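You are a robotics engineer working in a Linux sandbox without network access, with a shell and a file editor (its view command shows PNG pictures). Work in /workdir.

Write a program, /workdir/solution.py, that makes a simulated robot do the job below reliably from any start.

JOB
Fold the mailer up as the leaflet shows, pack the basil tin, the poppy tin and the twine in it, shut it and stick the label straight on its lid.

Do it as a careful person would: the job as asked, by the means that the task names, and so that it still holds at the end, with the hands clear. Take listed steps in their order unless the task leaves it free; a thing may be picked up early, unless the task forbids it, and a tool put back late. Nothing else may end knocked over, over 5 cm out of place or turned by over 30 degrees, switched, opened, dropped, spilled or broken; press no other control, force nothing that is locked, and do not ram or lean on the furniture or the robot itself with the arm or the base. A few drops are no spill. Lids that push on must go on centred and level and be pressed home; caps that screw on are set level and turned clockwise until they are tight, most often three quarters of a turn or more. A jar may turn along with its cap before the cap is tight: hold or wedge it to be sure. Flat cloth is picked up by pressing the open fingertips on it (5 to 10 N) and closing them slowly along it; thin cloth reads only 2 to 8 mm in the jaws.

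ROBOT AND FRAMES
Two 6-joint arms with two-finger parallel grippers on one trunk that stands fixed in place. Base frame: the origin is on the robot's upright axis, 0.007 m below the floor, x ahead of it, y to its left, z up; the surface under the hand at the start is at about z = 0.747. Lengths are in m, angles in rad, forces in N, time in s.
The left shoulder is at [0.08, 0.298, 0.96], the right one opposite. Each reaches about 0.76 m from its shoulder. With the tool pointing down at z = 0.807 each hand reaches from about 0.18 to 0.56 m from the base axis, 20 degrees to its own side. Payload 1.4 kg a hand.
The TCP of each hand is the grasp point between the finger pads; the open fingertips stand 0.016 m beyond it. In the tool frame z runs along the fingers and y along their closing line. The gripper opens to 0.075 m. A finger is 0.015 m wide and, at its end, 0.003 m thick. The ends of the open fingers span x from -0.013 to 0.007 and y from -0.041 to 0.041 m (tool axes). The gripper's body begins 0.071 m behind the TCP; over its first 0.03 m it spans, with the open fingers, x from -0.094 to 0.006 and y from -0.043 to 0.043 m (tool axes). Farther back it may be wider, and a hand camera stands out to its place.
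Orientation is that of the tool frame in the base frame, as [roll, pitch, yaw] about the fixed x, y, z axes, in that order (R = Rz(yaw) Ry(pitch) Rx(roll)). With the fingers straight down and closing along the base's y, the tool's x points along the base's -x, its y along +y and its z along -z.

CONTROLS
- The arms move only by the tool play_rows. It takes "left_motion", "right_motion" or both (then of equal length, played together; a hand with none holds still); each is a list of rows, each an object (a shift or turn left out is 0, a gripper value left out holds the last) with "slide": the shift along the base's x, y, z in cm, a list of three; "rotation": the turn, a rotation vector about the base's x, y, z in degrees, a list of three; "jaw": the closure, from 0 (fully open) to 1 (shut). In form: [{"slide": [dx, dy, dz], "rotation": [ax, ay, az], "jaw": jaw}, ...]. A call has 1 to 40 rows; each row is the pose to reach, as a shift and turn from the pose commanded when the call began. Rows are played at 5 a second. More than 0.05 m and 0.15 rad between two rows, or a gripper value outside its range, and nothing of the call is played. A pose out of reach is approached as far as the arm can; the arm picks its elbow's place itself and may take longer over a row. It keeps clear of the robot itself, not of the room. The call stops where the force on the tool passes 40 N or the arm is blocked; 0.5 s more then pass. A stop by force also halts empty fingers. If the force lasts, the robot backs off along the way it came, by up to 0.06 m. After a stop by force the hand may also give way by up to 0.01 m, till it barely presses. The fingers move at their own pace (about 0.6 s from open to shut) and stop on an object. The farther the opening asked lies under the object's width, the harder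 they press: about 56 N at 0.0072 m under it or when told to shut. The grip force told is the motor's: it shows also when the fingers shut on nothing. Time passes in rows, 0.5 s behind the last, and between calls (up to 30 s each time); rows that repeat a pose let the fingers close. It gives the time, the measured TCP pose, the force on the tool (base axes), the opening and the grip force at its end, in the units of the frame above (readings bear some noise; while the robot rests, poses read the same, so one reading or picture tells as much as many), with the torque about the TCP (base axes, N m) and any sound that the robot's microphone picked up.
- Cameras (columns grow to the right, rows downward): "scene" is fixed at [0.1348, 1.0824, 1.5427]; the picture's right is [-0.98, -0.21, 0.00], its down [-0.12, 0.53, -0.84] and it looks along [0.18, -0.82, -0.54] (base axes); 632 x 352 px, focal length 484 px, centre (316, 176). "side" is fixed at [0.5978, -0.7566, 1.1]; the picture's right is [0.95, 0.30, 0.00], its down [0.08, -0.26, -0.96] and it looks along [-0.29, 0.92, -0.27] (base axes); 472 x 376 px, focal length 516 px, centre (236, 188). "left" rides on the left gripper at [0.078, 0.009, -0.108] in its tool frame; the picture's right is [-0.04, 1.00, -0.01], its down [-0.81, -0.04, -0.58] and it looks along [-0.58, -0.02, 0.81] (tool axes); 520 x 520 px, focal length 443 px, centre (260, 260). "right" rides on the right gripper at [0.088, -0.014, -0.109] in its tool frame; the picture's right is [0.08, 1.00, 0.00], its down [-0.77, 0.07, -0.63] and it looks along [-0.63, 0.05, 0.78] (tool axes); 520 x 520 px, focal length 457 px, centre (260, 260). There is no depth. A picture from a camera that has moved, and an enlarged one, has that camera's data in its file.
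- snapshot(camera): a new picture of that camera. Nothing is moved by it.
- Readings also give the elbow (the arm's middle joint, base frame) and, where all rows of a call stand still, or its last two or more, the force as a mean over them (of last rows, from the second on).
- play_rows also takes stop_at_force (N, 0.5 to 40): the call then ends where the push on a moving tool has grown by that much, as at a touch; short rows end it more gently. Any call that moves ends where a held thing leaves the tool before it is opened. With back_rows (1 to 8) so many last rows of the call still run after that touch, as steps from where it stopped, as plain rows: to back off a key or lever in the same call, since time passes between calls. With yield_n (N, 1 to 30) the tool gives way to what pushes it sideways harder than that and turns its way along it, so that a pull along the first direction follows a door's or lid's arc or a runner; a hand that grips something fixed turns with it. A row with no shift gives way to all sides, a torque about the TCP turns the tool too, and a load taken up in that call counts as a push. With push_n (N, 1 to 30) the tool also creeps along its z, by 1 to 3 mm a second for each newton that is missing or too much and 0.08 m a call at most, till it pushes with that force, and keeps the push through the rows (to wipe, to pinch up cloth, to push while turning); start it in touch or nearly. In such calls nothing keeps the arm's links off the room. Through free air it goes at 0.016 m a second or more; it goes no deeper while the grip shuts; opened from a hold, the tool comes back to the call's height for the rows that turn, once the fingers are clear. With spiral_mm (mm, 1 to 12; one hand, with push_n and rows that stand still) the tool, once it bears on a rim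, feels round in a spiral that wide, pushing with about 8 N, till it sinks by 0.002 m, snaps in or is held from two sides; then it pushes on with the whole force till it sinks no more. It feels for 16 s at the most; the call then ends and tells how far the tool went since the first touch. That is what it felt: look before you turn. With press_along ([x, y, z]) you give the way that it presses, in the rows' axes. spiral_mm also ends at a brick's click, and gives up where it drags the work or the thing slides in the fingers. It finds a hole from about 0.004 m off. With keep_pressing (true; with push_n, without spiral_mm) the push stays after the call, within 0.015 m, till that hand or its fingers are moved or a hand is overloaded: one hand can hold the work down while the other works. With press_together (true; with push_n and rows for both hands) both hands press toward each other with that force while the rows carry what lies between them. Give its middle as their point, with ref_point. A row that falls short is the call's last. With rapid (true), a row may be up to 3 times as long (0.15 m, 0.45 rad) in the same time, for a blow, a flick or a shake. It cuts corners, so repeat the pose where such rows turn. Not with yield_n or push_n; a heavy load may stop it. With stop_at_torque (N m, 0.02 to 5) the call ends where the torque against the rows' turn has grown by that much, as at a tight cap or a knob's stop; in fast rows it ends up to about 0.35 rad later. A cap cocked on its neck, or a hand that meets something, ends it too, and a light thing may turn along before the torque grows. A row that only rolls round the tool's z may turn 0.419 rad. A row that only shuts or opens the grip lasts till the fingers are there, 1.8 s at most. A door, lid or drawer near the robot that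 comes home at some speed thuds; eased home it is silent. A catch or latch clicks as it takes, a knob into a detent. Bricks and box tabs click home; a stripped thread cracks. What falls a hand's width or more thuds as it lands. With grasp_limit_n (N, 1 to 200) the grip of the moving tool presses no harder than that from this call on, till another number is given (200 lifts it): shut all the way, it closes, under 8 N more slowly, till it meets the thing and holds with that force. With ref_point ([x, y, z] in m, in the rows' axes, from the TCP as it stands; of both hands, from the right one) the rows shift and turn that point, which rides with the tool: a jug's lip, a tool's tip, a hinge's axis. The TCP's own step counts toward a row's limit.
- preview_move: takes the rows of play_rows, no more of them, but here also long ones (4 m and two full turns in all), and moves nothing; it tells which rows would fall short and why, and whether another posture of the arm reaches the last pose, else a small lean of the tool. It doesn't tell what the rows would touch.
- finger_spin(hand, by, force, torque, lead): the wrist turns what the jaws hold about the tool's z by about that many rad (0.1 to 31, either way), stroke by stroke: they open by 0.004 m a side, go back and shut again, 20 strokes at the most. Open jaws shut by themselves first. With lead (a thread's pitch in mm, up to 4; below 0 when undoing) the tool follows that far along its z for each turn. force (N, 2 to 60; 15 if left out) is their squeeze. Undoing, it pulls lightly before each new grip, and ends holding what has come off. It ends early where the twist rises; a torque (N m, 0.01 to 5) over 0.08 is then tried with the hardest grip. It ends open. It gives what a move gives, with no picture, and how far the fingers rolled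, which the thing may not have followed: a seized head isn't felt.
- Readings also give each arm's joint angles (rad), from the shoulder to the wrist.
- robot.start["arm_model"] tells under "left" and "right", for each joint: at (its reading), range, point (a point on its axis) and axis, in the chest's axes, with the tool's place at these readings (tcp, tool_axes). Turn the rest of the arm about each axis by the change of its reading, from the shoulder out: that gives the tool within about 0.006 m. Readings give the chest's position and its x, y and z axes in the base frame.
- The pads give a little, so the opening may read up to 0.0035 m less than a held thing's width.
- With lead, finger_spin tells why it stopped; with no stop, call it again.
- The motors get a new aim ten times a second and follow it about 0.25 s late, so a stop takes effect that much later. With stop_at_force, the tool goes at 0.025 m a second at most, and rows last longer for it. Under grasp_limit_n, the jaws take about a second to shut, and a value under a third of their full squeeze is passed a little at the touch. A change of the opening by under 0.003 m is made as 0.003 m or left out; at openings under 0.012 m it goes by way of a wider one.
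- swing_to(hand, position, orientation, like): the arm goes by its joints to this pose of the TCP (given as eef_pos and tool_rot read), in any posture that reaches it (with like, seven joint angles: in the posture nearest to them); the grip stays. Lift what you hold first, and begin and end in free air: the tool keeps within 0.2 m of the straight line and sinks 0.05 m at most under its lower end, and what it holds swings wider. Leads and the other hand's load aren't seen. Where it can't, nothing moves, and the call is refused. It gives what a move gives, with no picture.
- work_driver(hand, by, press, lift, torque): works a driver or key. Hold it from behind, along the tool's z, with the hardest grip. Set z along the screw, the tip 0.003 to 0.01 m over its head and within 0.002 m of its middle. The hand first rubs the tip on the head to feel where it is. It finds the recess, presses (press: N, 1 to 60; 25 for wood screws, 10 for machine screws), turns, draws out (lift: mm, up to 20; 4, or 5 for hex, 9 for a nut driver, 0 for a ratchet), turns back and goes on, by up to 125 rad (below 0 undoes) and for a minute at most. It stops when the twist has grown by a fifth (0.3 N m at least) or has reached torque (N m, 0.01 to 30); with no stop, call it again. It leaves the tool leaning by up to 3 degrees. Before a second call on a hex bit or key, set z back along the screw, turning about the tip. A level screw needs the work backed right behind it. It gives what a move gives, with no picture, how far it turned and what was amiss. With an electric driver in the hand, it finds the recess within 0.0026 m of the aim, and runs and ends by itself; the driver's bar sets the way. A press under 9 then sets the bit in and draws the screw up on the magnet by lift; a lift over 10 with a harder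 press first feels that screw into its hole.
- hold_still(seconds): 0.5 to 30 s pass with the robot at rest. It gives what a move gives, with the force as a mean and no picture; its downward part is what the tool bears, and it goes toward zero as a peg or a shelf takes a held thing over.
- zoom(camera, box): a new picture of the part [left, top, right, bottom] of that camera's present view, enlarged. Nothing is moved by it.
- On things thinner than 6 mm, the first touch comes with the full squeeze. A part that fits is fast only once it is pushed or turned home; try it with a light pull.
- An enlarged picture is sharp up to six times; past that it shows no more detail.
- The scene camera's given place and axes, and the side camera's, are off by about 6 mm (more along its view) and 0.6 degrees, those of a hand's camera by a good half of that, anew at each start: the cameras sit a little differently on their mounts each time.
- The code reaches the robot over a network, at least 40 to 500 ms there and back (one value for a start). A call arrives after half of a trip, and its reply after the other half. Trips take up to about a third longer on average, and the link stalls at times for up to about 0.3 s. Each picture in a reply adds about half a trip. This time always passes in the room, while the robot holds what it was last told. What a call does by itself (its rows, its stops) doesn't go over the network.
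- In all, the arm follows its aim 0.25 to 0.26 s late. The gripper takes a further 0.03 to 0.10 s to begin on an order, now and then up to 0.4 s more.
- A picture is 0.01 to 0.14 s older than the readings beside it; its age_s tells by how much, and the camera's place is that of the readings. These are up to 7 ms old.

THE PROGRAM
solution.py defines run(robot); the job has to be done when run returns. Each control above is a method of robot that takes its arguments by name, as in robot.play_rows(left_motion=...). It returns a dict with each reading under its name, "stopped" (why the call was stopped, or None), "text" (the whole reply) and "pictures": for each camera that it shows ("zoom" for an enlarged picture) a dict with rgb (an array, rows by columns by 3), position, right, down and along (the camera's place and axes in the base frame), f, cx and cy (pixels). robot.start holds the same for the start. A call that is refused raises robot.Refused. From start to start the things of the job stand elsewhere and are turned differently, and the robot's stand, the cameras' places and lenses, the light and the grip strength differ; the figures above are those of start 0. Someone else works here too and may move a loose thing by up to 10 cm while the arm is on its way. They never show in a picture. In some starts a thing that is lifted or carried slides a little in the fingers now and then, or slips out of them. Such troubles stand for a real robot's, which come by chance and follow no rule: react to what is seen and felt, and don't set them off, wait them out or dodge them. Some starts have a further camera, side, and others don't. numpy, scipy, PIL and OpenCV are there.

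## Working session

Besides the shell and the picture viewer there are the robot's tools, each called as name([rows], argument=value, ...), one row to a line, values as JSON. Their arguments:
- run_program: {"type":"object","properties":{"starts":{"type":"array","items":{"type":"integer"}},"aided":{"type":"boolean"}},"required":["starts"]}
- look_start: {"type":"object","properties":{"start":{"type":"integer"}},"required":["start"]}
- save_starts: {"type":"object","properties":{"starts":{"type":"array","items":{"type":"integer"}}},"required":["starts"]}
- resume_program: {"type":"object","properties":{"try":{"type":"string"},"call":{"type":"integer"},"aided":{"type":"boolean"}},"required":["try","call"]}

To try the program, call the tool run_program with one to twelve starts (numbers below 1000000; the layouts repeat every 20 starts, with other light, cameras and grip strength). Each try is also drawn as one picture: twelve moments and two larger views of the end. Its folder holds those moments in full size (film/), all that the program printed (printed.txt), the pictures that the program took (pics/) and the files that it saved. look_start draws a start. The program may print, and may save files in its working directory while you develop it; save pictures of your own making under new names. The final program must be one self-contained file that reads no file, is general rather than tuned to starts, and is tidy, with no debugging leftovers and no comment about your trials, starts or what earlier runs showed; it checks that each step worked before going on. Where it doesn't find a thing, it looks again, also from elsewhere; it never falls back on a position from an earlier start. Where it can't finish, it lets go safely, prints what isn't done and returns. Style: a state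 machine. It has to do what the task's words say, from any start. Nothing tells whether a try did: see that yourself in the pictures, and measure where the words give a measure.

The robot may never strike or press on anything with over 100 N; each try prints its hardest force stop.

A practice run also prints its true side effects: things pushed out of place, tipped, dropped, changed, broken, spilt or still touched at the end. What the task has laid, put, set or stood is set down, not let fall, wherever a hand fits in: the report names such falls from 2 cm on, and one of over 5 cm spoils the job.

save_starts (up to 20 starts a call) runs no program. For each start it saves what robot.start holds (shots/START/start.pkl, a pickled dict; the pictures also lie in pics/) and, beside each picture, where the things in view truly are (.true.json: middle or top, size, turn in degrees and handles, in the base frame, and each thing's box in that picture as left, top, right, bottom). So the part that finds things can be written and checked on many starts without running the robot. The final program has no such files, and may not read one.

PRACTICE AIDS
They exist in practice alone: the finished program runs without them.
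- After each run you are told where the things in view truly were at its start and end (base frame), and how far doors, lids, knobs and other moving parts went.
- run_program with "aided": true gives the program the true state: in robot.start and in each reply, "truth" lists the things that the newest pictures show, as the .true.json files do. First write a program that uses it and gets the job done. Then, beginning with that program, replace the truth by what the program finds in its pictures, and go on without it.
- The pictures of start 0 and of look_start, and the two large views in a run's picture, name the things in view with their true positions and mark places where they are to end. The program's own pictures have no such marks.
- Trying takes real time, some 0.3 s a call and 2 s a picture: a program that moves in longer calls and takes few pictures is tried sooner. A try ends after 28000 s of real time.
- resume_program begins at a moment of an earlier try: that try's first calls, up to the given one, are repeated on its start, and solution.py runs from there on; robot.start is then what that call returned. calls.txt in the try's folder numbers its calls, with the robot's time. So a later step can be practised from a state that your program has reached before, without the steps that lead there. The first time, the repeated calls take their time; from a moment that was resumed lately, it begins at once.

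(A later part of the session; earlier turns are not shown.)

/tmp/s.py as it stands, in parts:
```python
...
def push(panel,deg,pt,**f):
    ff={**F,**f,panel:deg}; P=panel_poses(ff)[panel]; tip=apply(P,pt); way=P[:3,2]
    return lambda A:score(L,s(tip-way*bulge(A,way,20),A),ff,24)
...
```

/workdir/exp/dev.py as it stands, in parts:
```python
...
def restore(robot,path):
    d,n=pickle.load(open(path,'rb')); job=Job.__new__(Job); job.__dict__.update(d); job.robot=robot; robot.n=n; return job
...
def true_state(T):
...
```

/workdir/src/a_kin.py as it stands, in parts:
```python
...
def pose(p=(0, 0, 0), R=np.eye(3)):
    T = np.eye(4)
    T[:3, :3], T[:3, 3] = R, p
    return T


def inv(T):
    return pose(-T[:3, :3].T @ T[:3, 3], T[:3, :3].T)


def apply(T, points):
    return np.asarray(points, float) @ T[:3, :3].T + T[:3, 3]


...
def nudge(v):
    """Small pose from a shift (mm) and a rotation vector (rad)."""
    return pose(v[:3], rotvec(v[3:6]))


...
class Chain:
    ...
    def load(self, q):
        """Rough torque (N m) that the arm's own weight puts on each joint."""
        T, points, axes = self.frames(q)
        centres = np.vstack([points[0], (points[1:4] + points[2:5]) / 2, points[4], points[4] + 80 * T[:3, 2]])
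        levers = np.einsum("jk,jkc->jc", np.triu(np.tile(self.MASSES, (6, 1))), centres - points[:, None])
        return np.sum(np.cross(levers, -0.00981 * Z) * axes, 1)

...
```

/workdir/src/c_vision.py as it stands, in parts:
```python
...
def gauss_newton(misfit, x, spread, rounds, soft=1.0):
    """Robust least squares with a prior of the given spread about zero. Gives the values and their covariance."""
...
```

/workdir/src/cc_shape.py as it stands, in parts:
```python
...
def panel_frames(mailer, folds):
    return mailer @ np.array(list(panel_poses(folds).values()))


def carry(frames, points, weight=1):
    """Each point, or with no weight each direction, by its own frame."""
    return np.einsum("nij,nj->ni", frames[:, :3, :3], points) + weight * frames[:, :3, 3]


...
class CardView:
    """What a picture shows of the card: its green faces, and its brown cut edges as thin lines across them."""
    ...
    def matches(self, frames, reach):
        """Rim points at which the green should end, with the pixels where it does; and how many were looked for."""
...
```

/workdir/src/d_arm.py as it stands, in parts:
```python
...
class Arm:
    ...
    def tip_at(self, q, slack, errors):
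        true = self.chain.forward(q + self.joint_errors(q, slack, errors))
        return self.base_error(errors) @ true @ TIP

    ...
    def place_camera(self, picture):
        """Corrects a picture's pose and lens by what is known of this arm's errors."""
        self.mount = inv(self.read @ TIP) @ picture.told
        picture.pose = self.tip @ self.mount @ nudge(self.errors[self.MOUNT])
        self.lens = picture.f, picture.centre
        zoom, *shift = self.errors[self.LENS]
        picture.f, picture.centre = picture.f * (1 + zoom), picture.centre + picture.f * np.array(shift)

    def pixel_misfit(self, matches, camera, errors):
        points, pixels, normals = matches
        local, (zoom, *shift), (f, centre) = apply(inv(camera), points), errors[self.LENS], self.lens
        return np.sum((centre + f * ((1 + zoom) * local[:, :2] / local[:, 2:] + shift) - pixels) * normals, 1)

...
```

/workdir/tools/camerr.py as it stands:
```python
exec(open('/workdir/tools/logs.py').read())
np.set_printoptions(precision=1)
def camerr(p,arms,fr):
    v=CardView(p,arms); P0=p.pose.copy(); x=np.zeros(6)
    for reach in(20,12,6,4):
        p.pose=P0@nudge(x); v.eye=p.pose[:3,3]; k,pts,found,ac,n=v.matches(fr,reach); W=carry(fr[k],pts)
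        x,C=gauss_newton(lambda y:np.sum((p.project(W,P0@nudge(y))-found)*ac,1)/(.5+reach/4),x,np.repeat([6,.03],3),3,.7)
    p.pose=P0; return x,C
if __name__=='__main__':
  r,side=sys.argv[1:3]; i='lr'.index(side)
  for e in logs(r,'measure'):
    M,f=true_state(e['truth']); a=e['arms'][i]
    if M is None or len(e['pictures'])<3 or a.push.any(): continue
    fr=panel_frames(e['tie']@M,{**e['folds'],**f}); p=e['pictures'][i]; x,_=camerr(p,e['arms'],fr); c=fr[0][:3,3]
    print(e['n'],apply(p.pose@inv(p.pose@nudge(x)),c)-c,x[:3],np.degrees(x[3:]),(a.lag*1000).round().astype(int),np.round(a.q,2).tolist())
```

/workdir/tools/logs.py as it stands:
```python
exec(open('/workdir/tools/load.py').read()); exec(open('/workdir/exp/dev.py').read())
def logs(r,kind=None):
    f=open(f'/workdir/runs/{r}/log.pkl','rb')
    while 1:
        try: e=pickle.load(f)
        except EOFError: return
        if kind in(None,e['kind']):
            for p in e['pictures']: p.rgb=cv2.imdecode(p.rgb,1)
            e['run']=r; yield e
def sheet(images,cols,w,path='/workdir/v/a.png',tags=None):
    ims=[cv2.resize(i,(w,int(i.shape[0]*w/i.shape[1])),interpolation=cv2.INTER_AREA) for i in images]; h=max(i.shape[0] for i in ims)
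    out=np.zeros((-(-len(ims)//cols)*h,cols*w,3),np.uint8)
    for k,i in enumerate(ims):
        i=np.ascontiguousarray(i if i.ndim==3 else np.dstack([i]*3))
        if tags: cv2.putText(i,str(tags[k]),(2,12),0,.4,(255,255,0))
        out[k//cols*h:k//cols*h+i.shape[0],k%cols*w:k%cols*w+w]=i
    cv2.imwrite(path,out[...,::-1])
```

```bash
cd /workdir && grep cal\  runs/072_start4/trace.txt; ls runs/072_start4/*.pkl | xargs -n1 basename | tr '\n' ' '; cat > /tmp/t.py <<'E'
__name__='x'; exec(open('/workdir/tools/camerr.py').read())
class R: pass
for r in ('072_start4','072_start11','072_start2','072_start19','071_start5'):
  L=list(logs(r,'measure')); first=L[0]['arms']; second=[e for e in L if e['step']=='LIFT'][0]['arms']
  for i in (0,1):
    o=[]
    for err in (first[i].errors.copy(),second[i].errors.copy()):
      D=[]
      for e in L[:8]:
        M,f=true_state(e['truth']); a=e['arms'][i]
        if M is None or a.push.any() or [t for t in e['truth'] if t['name']=='mailer'][0]['tilt']: continue
        fr=panel_frames(e['tie']@M,{**e['folds'],**f}); p=e['pictures'][i]; p.f,p.centre=a.lens; a.errors=err; a.place_camera(p); x,_=camerr(p,e['arms'],fr); c=fr[0][:3,3]
        D+=[apply(p.pose@inv(p.pose@nudge(x)),c)-c]
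      o+=[np.array(D)[:,1]]
    print(r,i,*o)
E
python3 /tmp/t.py
```

```text
    r cal 1.7 1.2
    r cal 0.8 1.7 - 1.3 - 2.3
    l cal 2.4 0.7
    l cal 0.5 3.0 1.8 0.3 1.0 2.4
    l cal 0.8 1.8 1.1 2.7 1.7 - 2.8 1.5 1.7
    r cal 1.6 3.0 1.4 0.6 1.7 - 3.3 1.9 1.0
log.pkl state_117_LIFT.pkl state_132_LIFT.pkl state_148_FRONT.pkl state_183_FRONT.pkl state_1_FIND.pkl state_206_BACK.pkl state_222_RIGHT_EARS.pkl state_256_LEFT_EARS.pkl state_280_LEFT_SIDE.pkl state_329_RIGHT_SIDE.pkl state_382_BASIL.pkl state_39_CLEAR.pkl state_410_POPPY.pkl state_437_TWINE.pkl state_463_WING.pkl state_487_SHUT.pkl state_549_LABEL.pkl state_58_SQUARE.pkl 072_start4 0 [0.6 0.9 0.3 0.3 1.1 2.1 2.3 0.3] [6.7 7.1 6.4 6.3 7.1 8.  8.2 6.5]
072_start4 1 [-0.2 -0.1  0.5  0.6 -0.2 -1.3] [-4.2 -4.4 -3.8 -3.7 -4.5 -5.8]
072_start11 0 [-2.2 -2.1 -2.3 -2.5 -2.6 -1.9 -4.1 -3.5] [-0.6 -0.6 -0.9 -1.1 -1.1 -0.2 -1.9 -1.7]
072_start11 1 [2.9 2.6 2.9 2.6 2.5 2.2 3.5] [-7.3 -7.3 -7.  -7.4 -7.4 -7.8 -6.4]
072_start2 0 [-1.  -0.8 -0.9 -0.7 -0.3  1.6] [1.5 1.6 1.1 1.1 1.5 2.8]
072_start2 1 [-2.3 -2.7 -2.9 -2.1 -3.  -2.2] [-5.6 -5.9 -6.  -5.2 -6.1 -5.7]
072_start19 0 [-1.2 -3.3 -2.5 -2.5 -1.3 -1.1] [4.9 2.7 3.6 3.5 5.4 5.6]
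072_start19 1 [ 0.9  0.7  0.9  0.1 -0.5 -0. ] [-6.5 -6.7 -6.5 -7.3 -7.9 -7.6]
071_start5 0 [-1.2 -2.  -1.2 -1.  -0.5 -0.3 -2.5] [7.2 6.1 6.9 7.2 7.7 8.  5.5]
071_start5 1 [-0.7  1.  -0.1 -1.  -0.4  0.2  1.5] [-5.2 -3.5 -4.6 -5.4 -5.  -4.5 -2.9]
```

```bash
cd /workdir && cat > tools/caldata.py <<'E'
__name__='x'; exec(open('/workdir/tools/camerr.py').read())
class R: pass
DATA=[]
for r in ('072_start4','072_start11','072_start2','072_start19','071_start5','067_start0'):
    j=restore(R(),sorted(glob.glob(f'/workdir/runs/{r}/state_*_LIFT.pkl'))[0]); L=list(logs(r,'measure'))
    for i,a in enumerate(j.arms):
        V=[]
        for q,slack,m,white in a.sights: V+=[('cal',q,slack,m)]
        for e in L:
            M,f=true_state(e['truth']); b=e['arms'][i]
            if M is None or b.push.any() or e['step'] not in('SQUARE','LIFT','FRONT','BACK') or [t for t in e['truth'] if t['name']=='mailer'][0]['tilt']: continue
            fr=panel_frames(e['tie']@M,{**e['folds'],**f}); p=e['pictures'][i]; x,_=camerr(p,e['arms'],fr); p.pose=p.pose@nudge(x)
            k,pts,found,ac,n=CardView(p,e['arms']).matches(fr,4); V+=[('out',b.q,b.slack,[carry(fr[k],pts)[::2],found[::2],ac[::2]])]
        DATA+=[(r,a,V)]
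pickle.dump(DATA,open('/tmp/cal.pkl','wb'))
for r,a,V in DATA[:2]:
    print(r,a.side,np.degrees(a.errors[a.ZERO]),1000*a.errors[a.SAG],1000*a.errors[a.SCALE],1000*a.errors[a.LENS])
    for t,q,s,m in V[:19]:
        C=a.tip_at(q,s,a.errors)@a.mount@nudge(a.errors[a.MOUNT]); x,_=gauss_newton(lambda y:a.pixel_misfit(m,C@nudge(y),a.errors),np.zeros(6),np.repeat([10,.05],3),2,30);x,cv=gauss_newton(lambda y:a.pixel_misfit(m,C@nudge(y),a.errors),x,np.repeat([10,.05],3),3)
        print(t,len(m[0]),'%.2f'%np.median(abs(a.pixel_misfit(m,C@nudge(x),a.errors))),x[:3],np.degrees(x[3:]),q,a.chain.load(q)[3:5])
E
python3 tools/caldata.py
```

```text
Traceback (most recent call last):
  File "/workdir/tools/caldata.py", line 5, in <module>
    j=restore(R(),sorted(glob.glob(f'/workdir/runs/{r}/state_*_LIFT.pkl'))[0]); L=list(logs(r,'measure'))
                  ~~~~~~~~~~~~~~~~~~~~~~~~~~~~~~~~~~~~~~~~~~~~~~~~~~~~~~~~^^^
IndexError: list index out of range
```

```bash
cd /workdir && sed -i "s/,'067_start0'//" tools/caldata.py; python3 tools/caldata.py
```

```text
072_start4 left [-0.  -0.3  0.2  2.7 -2.1 -2.8] [  0.    0.2   0.2  10.2 -10.6   0. ] [10.6  5.6 -1.4  0.9  7.8 13.5] [-5.3  0.7 -1.9]
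cal 75 0.25 [ 1.6 -0.2  4. ] [-1.4 -0.5  0.6] [-0.4  0.3  1.7  1.  -0.  -0.1] [0.2 0. ]
cal 76 0.29 [2.5 0.8 3.1] [-1.2 -0.5  0.6] [-0.4  0.5  1.5  1.   0.  -0.1] [ 0.1 -0. ]
cal 96 0.23 [3.2 0.  2. ] [-1.1  0.   0.8] [-0.1  0.6  1.7  1.1  0.8  1.5] [-0.3 -0.4]
cal 70 0.22 [-0.2  0.1  2.8] [-1.   0.5  0.1] [-0.   0.7  1.7  0.8  0.6 -0.2] [-0.  -0.3]
cal 76 0.24 [ 0.7 -1.2  3. ] [-1.8  0.2  0.6] [-0.3  0.4  2.   0.7  0.  -0.9] [ 0.1 -0. ]
cal 83 0.26 [0.3 0.3 2.4] [-0.9  0.1  0.7] [-0.6  0.2  2.3  0.6  0.   1.3] [ 0.1 -0. ]
cal 87 0.21 [-1.   0.1  3.8] [-1.4  0.8 -0.3] [-0.6 -0.   2.6  0.1  0.2  0.5] [ 0.8 -0.1]
cal 68 0.12 [0.8 2.8 1.8] [-1.1  0.1  0.7] [-0.4  0.4  2.1  0.   0.1  0.3] [ 0.9 -0.1]
cal 77 0.26 [1.2 0.4 3.2] [-1.3 -0.1  0.2] [-0.5  0.6  1.5  1.1  0.  -0.4] [ 0.1 -0. ]
cal 78 0.21 [ 4.6 -0.5  3.3] [-1.7 -0.4  1.5] [-0.2  0.4  2.1  0.5  0.8  0.9] [ 0.3 -0.4]
cal 81 0.18 [ 0.9 -0.1  2.6] [-1.3  0.3  0.6] [-0.1  0.5  2.1  0.3  0.6 -0.7] [ 0.4 -0.3]
cal 77 0.29 [ 2.8 -1.7  3.2] [-2.   0.3  0.9] [-0.4  0.3  2.1  0.7  0.  -1.4] [ 0.1 -0. ]
cal 87 0.27 [ 2.  -0.1  2.1] [-0.6 -0.1  0.9] [-0.8  0.4  2.1  0.7  0.   0.8] [ 0.1 -0. ]
cal 68 0.14 [-0.9  0.4  1.1] [-1.2  0.1  0.3] [-0.5  0.4  2.   0.1 -0.1 -0. ] [0.9 0. ]
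cal 88 0.19 [0.3 0.2 1.6] [-1.2 -0.2  0.2] [-0.4  0.7  1.4  0.9  0.3  1.7] [ 0.3 -0.1]
cal 73 0.32 [-0.9  1.1  4.1] [-1.7  1.   0.2] [-0.3  0.6  1.7  1.   0.7  1.9] [-0.3 -0.3]
out 125 0.25 [0.6 0.6 2.1] [-1.1 -0.  -0.2] [-0.8 -0.2  2.1  0.9 -0.   0.9] [0.4 0. ]
out 133 0.18 [0.2 0.7 2.3] [-1.   0.  -0.2] [-0.8 -0.2  2.1  0.9 -0.   0.9] [0.4 0. ]
out 132 0.25 [0.2 1.  1.8] [-0.9  0.1 -0.2] [-0.7 -0.2  2.1  0.9  0.   0.9] [ 0.4 -0. ]
072_start4 right [-0.1 -1.3  0.8  1.1  0.1 -0.3] [ 0.   2.1 -0.5 -0.5  0.   0. ] [16.9 12.8  2.1 -1.4  1.5  9.2] [-2.   0.7 -4.4]
cal 80 0.22 [-1.7  1.1  2.1] [-1.2  1.1 -0.9] [0.8 0.5 1.4 1.2 0.2 1.2] [ 0.1 -0.1]
cal 79 0.21 [-3.   0.3  1.9] [-1.2  1.7 -1.2] [ 0.7  0.6  1.5  1.1 -0.   1.1] [-0.  0.]
cal 94 0.22 [-3.6  0.8  2.9] [-1.6  1.  -1. ] [ 0.6  0.1  2.5 -0.1 -0.5 -0. ] [0.9 0.2]
cal 74 0.16 [-2.3  1.1  1.1] [-1.4  0.4 -1. ] [ 0.5  0.2  2.5 -0.2 -0.3  1.5] [0.8 0.1]
cal 85 0.33 [-2.8  1.5  1.8] [-1.1  0.3 -0.9] [ 1.   0.6  1.7  0.8 -0.  -0.2] [-0.  0.]
cal 67 0.12 [0.2 1.8 0.1] [-1.   0.3 -0.7] [0.7 0.4 1.9 0.3 0.5 0.6] [ 0.6 -0.2]
cal 79 0.24 [-3.1  1.3  3.1] [-1.6  1.1 -0.9] [ 0.6  0.6  1.4  1.2 -0.   0.6] [-0.  0.]
cal 92 0.24 [-6.7  1.4  2.9] [-1.6  1.6 -1.7] [ 0.3  0.4  2.1  0.4 -0.7 -0.7] [0.3 0.4]
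cal 75 0.20 [-1.2  0.8  1.5] [-1.3  0.1 -0.8] [ 0.2  0.5  2.1  0.3 -0.5  0.9] [0.4 0.3]
cal 77 0.31 [-2.1 -0.5  3. ] [-2.1  0.2 -0.9] [ 0.5  0.4  2.   0.7 -0.   1.5] [0. 0.]
cal 72 0.28 [-3.7  0.6  1.4] [-1.1  0.9 -1.2] [ 0.8  0.4  2.   0.7 -0.  -0.7] [0. 0.]
cal 67 0.15 [-0.1  2.1 -0.2] [-0.9  0.3 -0.5] [0.6 0.5 1.9 0.2 0.2 0.1] [ 0.8 -0.1]
cal 86 0.17 [-2.1  0.4  1.1] [-1.5  1.  -0.6] [ 0.5  0.7  1.3  0.9 -0.2 -1.5] [0.2 0.1]
cal 94 0.15 [-1.2  0.5  2.5] [-1.7 -0.1 -0.8] [ 0.4  0.6  1.7  1.  -0.7 -1.7] [-0.2  0.3]
out 112 0.27 [-1.8  3.5  0.8] [-0.2  0.5  0.6] [ 0.8 -0.1  2.1  0.9  0.  -0.8] [ 0.4 -0. ]
out 110 0.19 [-1.5  2.2 -1.1] [0.1 0.7 0.9] [ 0.8 -0.1  2.1  0.9  0.  -0.8] [ 0.4 -0. ]
out 107 0.19 [-1.5  1.   1.4] [-0.5  0.1  0.7] [ 0.8 -0.1  2.   0.9  0.  -0.8] [ 0.3 -0. ]
out 111 0.29 [-2.5  2.1  0.6] [-0.4  0.8  0.4] [ 0.8 -0.1  2.   0.9  0.  -0.8] [ 0.4 -0. ]
out 93 0.29 [-3.8  1.3  2. ] [-0.9  1.1  0.3] [ 0.8 -0.1  2.   0.9  0.  -0.8] [ 0.4 -0. ]
```

```bash
cd /workdir && ls && wc -l src/* exp/dev.py && cat src/a_kin.py
```

```text
__pycache__
dryall
exp
last
mk
old
pics
runs
shots
solution.py
src
start0
tools
v
  151 src/a_kin.py
   98 src/b_model.py
  178 src/c_vision.py
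  148 src/cc_shape.py
  297 src/d_arm.py
  152 src/e_site.py
   96 src/f_job.py
  420 src/g_fold.py
  159 src/h_pack.py
  131 src/i_main.py
  106 exp/dev.py
 1936 total
import re
from collections import Counter
from enum import Enum
from functools import lru_cache, partial
from itertools import product

import cv2
import numpy as np
from scipy.optimize import least_squares
from scipy.spatial import cKDTree
from scipy.spatial.distance import cdist
from scipy.spatial.transform import Rotation

X, Y, Z = np.eye(3)


# ---------------------------------------------------------------- geometry

def vec(*values):
    return np.array(values, float)


def unit(v):
    return v / np.linalg.norm(v, axis=-1, keepdims=True)


def rotvec(v):
    """Rotation matrix of a rotation vector in rad."""
    return cv2.Rodrigues(np.asarray(v, float))[0]


def rot(axis, degrees):
    return rotvec(np.radians(degrees) * np.asarray(axis))


def rot_log(R):
    return Rotation.from_matrix(R).as_rotvec()


def pose(p=(0, 0, 0), R=np.eye(3)):
    T = np.eye(4)
    T[:3, :3], T[:3, 3] = R, p
    return T


def inv(T):
    return pose(-T[:3, :3].T @ T[:3, 3], T[:3, :3].T)


def apply(T, points):
    return np.asarray(points, float) @ T[:3, :3].T + T[:3, 3]


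def yaw_of(T):
    return np.degrees(np.arctan2(T[1, 0], T[0, 0]))


def nudge(v):
    """Small pose from a shift (mm) and a rotation vector (rad)."""
    return pose(v[:3], rotvec(v[3:6]))


def hinge(point, axis, degrees):
    R = rot(axis, degrees)
    return pose(point - R @ point, R)


def blend(A, B, t):
    turn = rot_log(A[:3, :3].T @ B[:3, :3])
    return pose(A[:3, 3] + t * (B[:3, 3] - A[:3, 3]), A[:3, :3] @ rotvec(t * turn))


def apart(A, B):
    """Distance (mm) and angle (rad) between two poses."""
    return np.linalg.norm(A[:3, 3] - B[:3, 3]), np.linalg.norm(rot_log(A[:3, :3].T @ B[:3, :3]))


# -------------------------------------------------------------- kinematics

class Chain:
    """Kinematics of one arm. Joints: yaw, shoulder, elbow, wrist pitch, wrist swing, roll."""

    OFFSET, UPPER, FORE, CRANK, WRIST = 20.0, 264.0, 252.24, 0.2402, 74.0
    TCP = vec(44.0, 0.0, 166.3)
    MASSES = vec(0, 1.47, 0.98, 0.47, 0.4, 0.7)
    USED = [0, 1, 3, 4, 5, 6]
    ZERO = vec(0, 0, 0, 0, np.pi / 2, 0)

    def __init__(self, model, chest):
        mirror = np.sign(model["axis"][0][2])
        self.signs = vec(mirror, 1, 1, 1, mirror, mirror)
        self.base = 1000 * (vec(*model["point"][0][:2], model["point"][1][2]) + chest)
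        ends = np.array([self.joints(end) for end in np.array(model["range"]).T])
        self.low, self.high = ends.min(0), ends.max(0)
        self.low[2] = self.CRANK + 0.15

    def joints(self, reading):
        return (np.asarray(reading)[self.USED] - self.ZERO) * self.signs

    def frames(self, q):
        """Tool pose, and a point on each joint's axis with that axis."""
        heading = rotvec(q[0] * Z)
        out, across = heading[:, 0], heading[:, 1]

        def link(length, angle):
            return length * (np.sin(angle) * out + np.cos(angle) * Z)

        shoulder = self.base + self.OFFSET * out
        elbow = shoulder + link(self.UPPER, q[1])
        wrist = elbow + link(self.FORE, q[1] + q[2] - self.CRANK)
        centre = wrist + link(self.WRIST, q[1:4].sum())
        pitched = heading @ rotvec(q[1:4].sum() * Y)
        R = pitched @ rotvec(q[4] * X) @ rotvec(q[5] * Z)
        points = np.array([self.base, shoulder, elbow, wrist, centre, centre])
        axes = np.array([Z, across, across, across, pitched[:, 0], R[:, 2]])
        return pose(centre + R @ self.TCP, R), points, axes

    def forward(self, q):
        return self.frames(q)[0]

    def jacobian(self, q):
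        T, points, axes = self.frames(q)
        return np.vstack([np.cross(axes, T[:3, 3] - points).T, axes.T])

    def load(self, q):
        """Rough torque (N m) that the arm's own weight puts on each joint."""
        T, points, axes = self.frames(q)
        centres = np.vstack([points[0], (points[1:4] + points[2:5]) / 2, points[4], points[4] + 80 * T[:3, 2]])
        levers = np.einsum("jk,jkc->jc", np.triu(np.tile(self.MASSES, (6, 1))), centres - points[:, None])
        return np.sum(np.cross(levers, -0.00981 * Z) * axes, 1)

    def inverse(self, T):
        """Elbow-up joint angles of a tool pose; too far out, the elbow comes out straight, beyond its stop."""
        centre = T[:3, 3] - T[:3, :3] @ self.TCP - self.base
        yaw = np.arctan2(centre[1], centre[0])
        R = rotvec(-yaw * Z) @ T[:3, :3]
        pitch = np.arctan2(R[0, 2], R[2, 2]) % (2 * np.pi)
        swing, roll = -np.arcsin(np.clip(R[1, 2], -1, 1)), np.arctan2(R[1, 0], R[1, 1])
        out = np.hypot(*centre[:2]) - self.OFFSET - self.WRIST * np.sin(pitch)
        up = centre[2] - self.WRIST * np.cos(pitch)
        cosine = np.clip((out ** 2 + up ** 2 - self.UPPER ** 2 - self.FORE ** 2) / (2 * self.UPPER * self.FORE), -1, 1)
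        bend = np.arccos(cosine)
        shoulder = np.arctan2(out, up) - np.arctan2(self.FORE * np.sin(bend), self.UPPER + self.FORE * cosine)
        elbow = bend + self.CRANK
        return vec(yaw, shoulder, elbow, pitch - shoulder - elbow, swing, roll)

    def margin(self, q):
        """How far (rad) the nearest joint stays from its stop."""
        return min((q - self.low).min(), (self.high - q).min())
```

```bash
cd /workdir && cat src/d_arm.py
```

```text
# -------------------------------------------------------------------- arms

OPEN = 75.0
TIP = pose(16 * Z)


class Trouble(Exception):
    """A step did not work."""


def pointing(fingers, camera):
    """Hand orientation from the way the fingers point and the side on which the camera stands out."""
    z = unit(np.asarray(fingers, float))
    y = unit(np.cross(z, camera))
    return np.array([np.cross(y, z), y, z]).T


@lru_cache(None)
def hand_shape(gap):
    """Balls (x, y, z, radius) that outline a hand, in the frame of its fingertips."""
    balls = []
    for back in (0, 8, 15, 22, 32, 42, 50, 57, 69):
        reach = np.interp(back, (0, 22, 42, 57), (7, 29, 55, 94))
        thick = np.interp(back, (0, 27, 69), (1.6, 6.5, 23.7))
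        balls += [(x, s * (gap / 2 + y), -back, 0) for x in np.linspace(6.5, -reach, 2 + back // 12)
                  for y in (0, thick) for s in (1, -1)]
    balls += [(x, y, -92, 12) for x in np.linspace(-82, -6, 5) for y in np.linspace(-31, 31, 4)]
    balls += [(-44, 0, z, 33) for z in (-125, -150)] + [(-44, 0, -182, 42)]
    return np.array(balls + [(x, 0, -124, 8) for x in (10, 30, 50)] + [(85, 0, -124, 25)])


class Arm:
    """One arm: what it was told, what it reads, and where its fingertips truly are."""

    # Errors of the readings: base pose, joint zeros, sag per torque, joint scale, camera mount, lens.
    BASE, ZERO, SAG, SCALE, MOUNT, LENS = (slice(6 * k, 6 * k + 6) for k in range(6))
    SPREAD = np.r_[15, 15, 15, 0.015, 0.015, 0.02, 0.01, 0.02, 0.02, 0.05, 0.03, 0.06,
                   1e-6, 0.001, 0.001, 0.01, 0.008, 1e-6, [0.005] * 6, 3, 3, 3, [0.005] * 3, 0.008, 0.004, 0.004]
    PLAY = vec(3.5, 2.0, 1.2, 1.1, 2.2, 1.3) / 1000
    STIFFNESS = vec(80, 80, 80, 10, 10, 10)
    MIDDLE = vec(0, 0.8, 1.5, 0.6, 0, 0)

    def __init__(self, side, start):
        self.side, self.sign = side, 1 if side == "left" else -1
        self.chain = Chain(start["arm_model"][side], np.array(start["chest position"]))
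        self.errors = np.zeros(len(self.SPREAD))
        self.friction, self.bias = vec(6.5, 27, 16, 18, 17, 15) / 1000, vec(0, -4.5, -1.5, 0, 0, 0) / 1000
        self.aim = self.read_pose(start)
        self.way, self.gap_aim = np.zeros(6), 1000 * start[side + "_finger_gap"]
        self.push, self.turned, self.carrying = np.zeros(3), None, []
        self.mount, self.sights, self.fingers = None, [], []
        self.update(start)
        self.goal = self.tip

    def read_pose(self, reply):
        turn = Rotation.from_euler("xyz", reply[self.side + "_tool_rot"]).as_matrix()
        return pose(1000 * np.array(reply[self.side + "_eef_pos"]), turn)

    def update(self, reply):
        self.read = self.read_pose(reply)
        self.q = self.chain.joints(reply[self.side + "_joint angles"])
        finer = self.chain.inverse(self.read)
        if np.abs(finer - self.q).max() < 0.01:
            self.q = finer
        self.lag = self.chain.inverse(self.aim) - self.q
        self.slack = np.clip((self.lag - self.bias) / self.friction, -1, 1)
        self.gap = 1000 * reply[self.side + "_finger_gap"]
        self.force = np.array(reply[self.side + "_ft_force"])

    def joint_errors(self, q, slack, errors):
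        return (errors[self.ZERO] + errors[self.SAG] * self.chain.load(q) + errors[self.SCALE] * (q - self.MIDDLE)
                - self.PLAY * slack)

    def tip_at(self, q, slack, errors):
        true = self.chain.forward(q + self.joint_errors(q, slack, errors))
        return self.base_error(errors) @ true @ TIP

    def base_error(self, errors):
        return pose(self.chain.base) @ nudge(errors[self.BASE]) @ pose(-self.chain.base)

    @property
    def tip(self):
        return self.tip_at(self.q, self.slack, self.errors)

    def joints_for(self, tip):
        """The readings at which the fingertips truly stand at this pose."""
        true = self.chain.inverse(inv(self.base_error(self.errors)) @ tip @ inv(TIP))
        return true - self.joint_errors(true - self.errors[self.ZERO], 0, self.errors)

    def margin(self, tip):
        return self.chain.margin(self.joints_for(tip))

    def joints_near(self, tip):
        """The same, but clear of the joints' stops: where need be the hand turns a little about its fingertips."""
        def misfit(q):
            T = self.tip_at(q, 0, self.errors)
            return np.r_[(T - tip)[:3, 3], 15 * rot_log(T[:3, :3] @ tip[:3, :3].T)]

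        q, bounds = self.joints_for(tip), (self.chain.low + 0.08, self.chain.high - 0.08)
        if self.chain.margin(q) < 0.08:
            q = least_squares(misfit, np.clip(q, *bounds), lambda q: np.vstack([self.levers(q), 15 * self.chain.jacobian(q)[3:]]),
                              bounds, "dogbox", xtol=1e-4, max_nfev=60).x
            if np.any(apart(self.tip_at(q, 0, self.errors), tip) > vec(3, 0.5)):
                raise Trouble(f"the {self.side} arm can't reach {tip[:3, 3].round()}")
        return q

    def balls(self, q, gap):
        """Middles and radii of balls that outline the hand, what it carries and the forearm."""
        (*_, elbow, wrist, centre, _), (*_, pitch, swing, _) = self.chain.frames(q)[1:]
        hand = np.vstack([hand_shape(round(self.gap if self.carrying else gap)), *self.carrying])
        links = np.vstack([np.linspace(wrist, elbow, 7), centre - 45 * swing, centre - 74 * swing, wrist + 10 * pitch, wrist - 10 * pitch])
        return (np.vstack([apply(self.tip_at(q, 0, self.errors), hand[:, :3]), apply(self.base_error(self.errors), links)]),
                np.r_[hand[:, 3], 42, [36] * 6, 38, 38, 40, 40])

    def drag(self, q):
        """How far each moving joint trails its aim."""
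        return self.friction + vec(0, 0.002 * (abs(self.chain.load(q)[1]) - 9), 0, 0, 0, 0)

    def levers(self, q):
        J = self.chain.jacobian(q)
        return J[:3] + np.cross(J[3:].T, TIP[2, 3] * J[3:, 5]).T

    def bend(self, q):
        """Matrix of how far (rad) the joints yield to a newton on the fingertips."""
        return (self.levers(q) / self.STIFFNESS).T / 1000

    def lead(self, q, way, push):
        """The aim that brings the joints to q against their friction and play, with the fingertips pushing."""
        return q + way * (self.drag(q) + self.PLAY) + self.bias + self.bend(q) @ push

    def give(self):
        """Matrix of how far (mm) the fingertips yield to a newton."""
        return self.levers(self.q) @ self.bend(self.q)

    def short(self):
        """What is left (mm) of the way to the goal."""
        return (self.goal - self.tip)[:3, 3]

    def place_camera(self, picture):
        """Corrects a picture's pose and lens by what is known of this arm's errors."""
        self.mount = inv(self.read @ TIP) @ picture.told
        picture.pose = self.tip @ self.mount @ nudge(self.errors[self.MOUNT])
        self.lens = picture.f, picture.centre
        zoom, *shift = self.errors[self.LENS]
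        picture.f, picture.centre = picture.f * (1 + zoom), picture.centre + picture.f * np.array(shift)

    def pixel_misfit(self, matches, camera, errors):
        points, pixels, normals = matches
        local, (zoom, *shift), (f, centre) = apply(inv(camera), points), errors[self.LENS], self.lens
        return np.sum((centre + f * ((1 + zoom) * local[:, :2] / local[:, 2:] + shift) - pixels) * normals, 1)

    def add_sight(self, matches, camera):
        """Keeps matches between known points and pixels, allowing for a little unmodelled error at each pose."""
        matches = [column[::len(column) // 100 + 1] for column in matches]
        r = self.pixel_misfit(matches, camera, self.errors)
        J = np.array([self.pixel_misfit(matches, camera @ nudge(v), self.errors) - r
                      for v in np.diag(np.repeat([0.5, 0.0015], 3))]).T
        noise = np.diag(0.7 ** 2 + 2 * r ** 2) + J @ J.T
        self.sights.append((self.q, self.slack, matches, np.linalg.inv(np.linalg.cholesky(noise))))

    def calibrate(self):
        def misfit(errors):
            mount = self.mount @ nudge(errors[self.MOUNT])
            return np.concatenate(
                [self.pixel_misfit(matches, mount, errors) for matches in self.fingers]
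                + [white @ self.pixel_misfit(matches, self.tip_at(q, slack, errors) @ mount, errors)
                   for q, slack, matches, white in self.sights])

        self.errors, _ = gauss_newton(misfit, self.errors, self.SPREAD, 2, 50)
        self.errors, _ = gauss_newton(misfit, self.errors, self.SPREAD, 1, 3)
        self.goal = self.tip


class Body:
    """Both arms and the cameras."""

    def __init__(self, robot):
        self.robot = robot
        self.left, self.right = self.arms = Arm("left", robot.start), Arm("right", robot.start)
        self.card_green = {"left": 0.3, "right": 0.3, "scene": 0.3}
        self.scene_error = np.eye(4)
        self.scene_view = Picture(robot.snapshot(camera="scene")["pictures"]["scene"])
        self.heard = ""

    def note(self, reply):
        for arm in self.arms:
            arm.update(reply)
        self.heard += " ".join(re.findall("heard:.*", reply["text"]))
        self.reply = reply

    def play(self, aims, **options):
        """Plays lists of (joint aim, gap), one for each arm that moves, as rows."""
        steps = [{arm: (arm.chain.forward(np.clip(q, arm.chain.low + 0.01, arm.chain.high - 0.01)), gap)
                  for arm, (q, gap) in zip(aims, step)} for step in zip(*aims.values())]
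        while steps:
            rows = [{arm: (arm.aim, arm.gap_aim) for arm in aims}]
            for ends in steps:
                last = rows[-1]
                parts = 1 + int(max(max(np.divide(apart(last[arm][0], ends[arm][0]), (49, 0.147))) for arm in aims))
                rows += [{arm: (blend(last[arm][0], end, (k + 1) / parts), gap) for arm, (end, gap) in ends.items()}
                         for k in range(parts)]
            chunk, steps = rows[1:41], rows[41:]
            motions = {arm.side + "_motion": [
                {"slide": ((T[:3, 3] - arm.aim[:3, 3]) / 10).tolist(),
                 "rotation": np.degrees(rot_log(T[:3, :3] @ arm.aim[:3, :3].T)).tolist(),
                 "jaw": float(np.clip(1 - gap / OPEN, 0, 1))} for T, gap in (row[arm] for row in chunk)] for arm in aims}
            reply = self.robot.play_rows(**motions, **options)
            ended = reply["stopped"] or re.search(rf"would meet|out of reach[^(]*\b{len(chunk)}\b", reply["text"])
            for arm in aims:
                arm.aim, arm.gap_aim = (arm.read_pose(reply), chunk[-1][arm][1]) if ended else chunk[-1][arm]
            self.note(reply)
            if ended:
                self.regain()
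            slipped = re.search(r"row (\d+).*left the tool", reply["text"])
            if slipped and not any(arm.carrying for arm in aims):
                steps = rows[int(slipped[1]) + 1:] or (rows[-1:] if len(chunk) > 1 else [])
            elif reply["stopped"] or ended and any(apart(arm.read, chunk[-1][arm][0])[0] > 35 and not arm.push.any() for arm in aims):
                for arm in aims:
                    arm.goal, arm.push, arm.turned = arm.tip, np.zeros(3), None
                raise Trouble(f"a move ended early: {reply['stopped'] or 'out of reach'}")

    def regain(self):
        """After a call that ended early the commanded poses are unknown; a swing to a given pose settles each."""
        for arm in self.arms:
            try:
                self.note(self.robot.swing_to(hand=arm.side, position=(arm.aim[:3, 3] / 1000).tolist(),
                                              orientation=Rotation.from_matrix(arm.aim[:3, :3]).as_euler("xyz").tolist()))
            except self.robot.Refused as e:
                print('regain refused', e)
                arm.aim = arm.read

    def move(self, paths, speed=60.0, **options):
        """Moves one or both arms in step. A waypoint gives any of: fingertip pose, gap, force to push with."""
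        aims = {arm: [] for arm in paths}
        last = {arm: [arm.gap_aim, arm.push, arm.goal] for arm in paths}
        turned = {arm: arm.q - arm.PLAY * arm.slack if arm.turned is None else arm.turned for arm in paths}
        ways = {arm: arm.way for arm in paths}
        for step in zip(*paths.values()):
            ends, count = {arm: list(last[arm]) for arm in paths}, 1
            for arm, waypoint in zip(paths, step):
                for part in waypoint if isinstance(waypoint, tuple) else [waypoint]:
                    ends[arm][np.ndim(part)] = part
                (gap0, push0, T0), (gap, push, T) = last[arm], ends[arm]
                change = (*apart(T0, T), abs(gap - gap0), np.linalg.norm(push - push0))
                count = max(count, 1 + int(max(change / vec(speed / 5, min(0.13, speed / 500), 20, speed / 20))))
            for arm in paths:
                (gap0, push0, T0), (gap, push, T) = last[arm], ends[arm]
                for t in np.arange(1, count + 1) / count:
                    q = arm.joints_near(blend(T0, T, t))
                    moved = np.abs(q - turned[arm]) > 0.002
                    ways[arm] = np.where(moved, np.sign(q - turned[arm]), ways[arm])
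                    turned[arm] = np.where(moved, q, turned[arm])
                    if T is T0:
                        strain = arm.bend(q) @ (push - push0)
                        ways[arm] = np.where(np.abs(strain) > arm.friction, np.sign(strain), ways[arm])
                    aims[arm].append((arm.lead(q, ways[arm], push0 + t * (push - push0)), gap0 + t * (gap - gap0)))
            last = ends
        for arm in paths:
            (_, arm.push, arm.goal), arm.way, arm.turned = last[arm], ways[arm], turned[arm]
        self.play(aims, **options)

    def settle(self, *arms, tolerance=1.2, tries=3):
        """Takes out what friction left of the last move; for hands in free air."""
        for _ in range(tries):
            aims = {}
            for arm in arms:
                if apart(arm.tip, arm.goal)[0] > tolerance:
                    q = arm.joints_near(arm.goal)
                    short = q - (arm.q - arm.PLAY * arm.slack)
                    back = short * arm.way < -0.003
                    arm.way = np.where(back, -arm.way, arm.way)
                    aims[arm] = [(np.where(back, arm.lead(q, arm.way, arm.push), arm.q + arm.lag + short), arm.gap_aim)] * 2
            if not aims:
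                return
            self.play(aims)

    def look(self, arm):
        data = self.robot.snapshot(camera=arm.side)["pictures"][arm.side]
        picture = Picture(data, self.card_green[arm.side])
        arm.place_camera(picture)
        return picture

    def overview(self, points=None):
        """A picture from the scene camera, enlarged about the given points."""
        self.scene_view.pose = self.scene_view.told @ self.scene_error
        if points is None:
            data = self.robot.snapshot(camera="scene")["pictures"]["scene"]
        else:
            pixels = self.scene_view.project(points).reshape(-1, 2)
            low = np.clip(pixels.min(0) - 4, 0, self.scene_view.size - 30)
            high = np.clip(pixels.max(0) + 4, low + 30, self.scene_view.size)
            data = self.robot.zoom(camera="scene", box=[int(v) for v in (*low, *high)])["pictures"]["zoom"]
        picture = Picture(data, self.card_green["scene"])
        picture.pose = picture.told @ self.scene_error
        return picture
```

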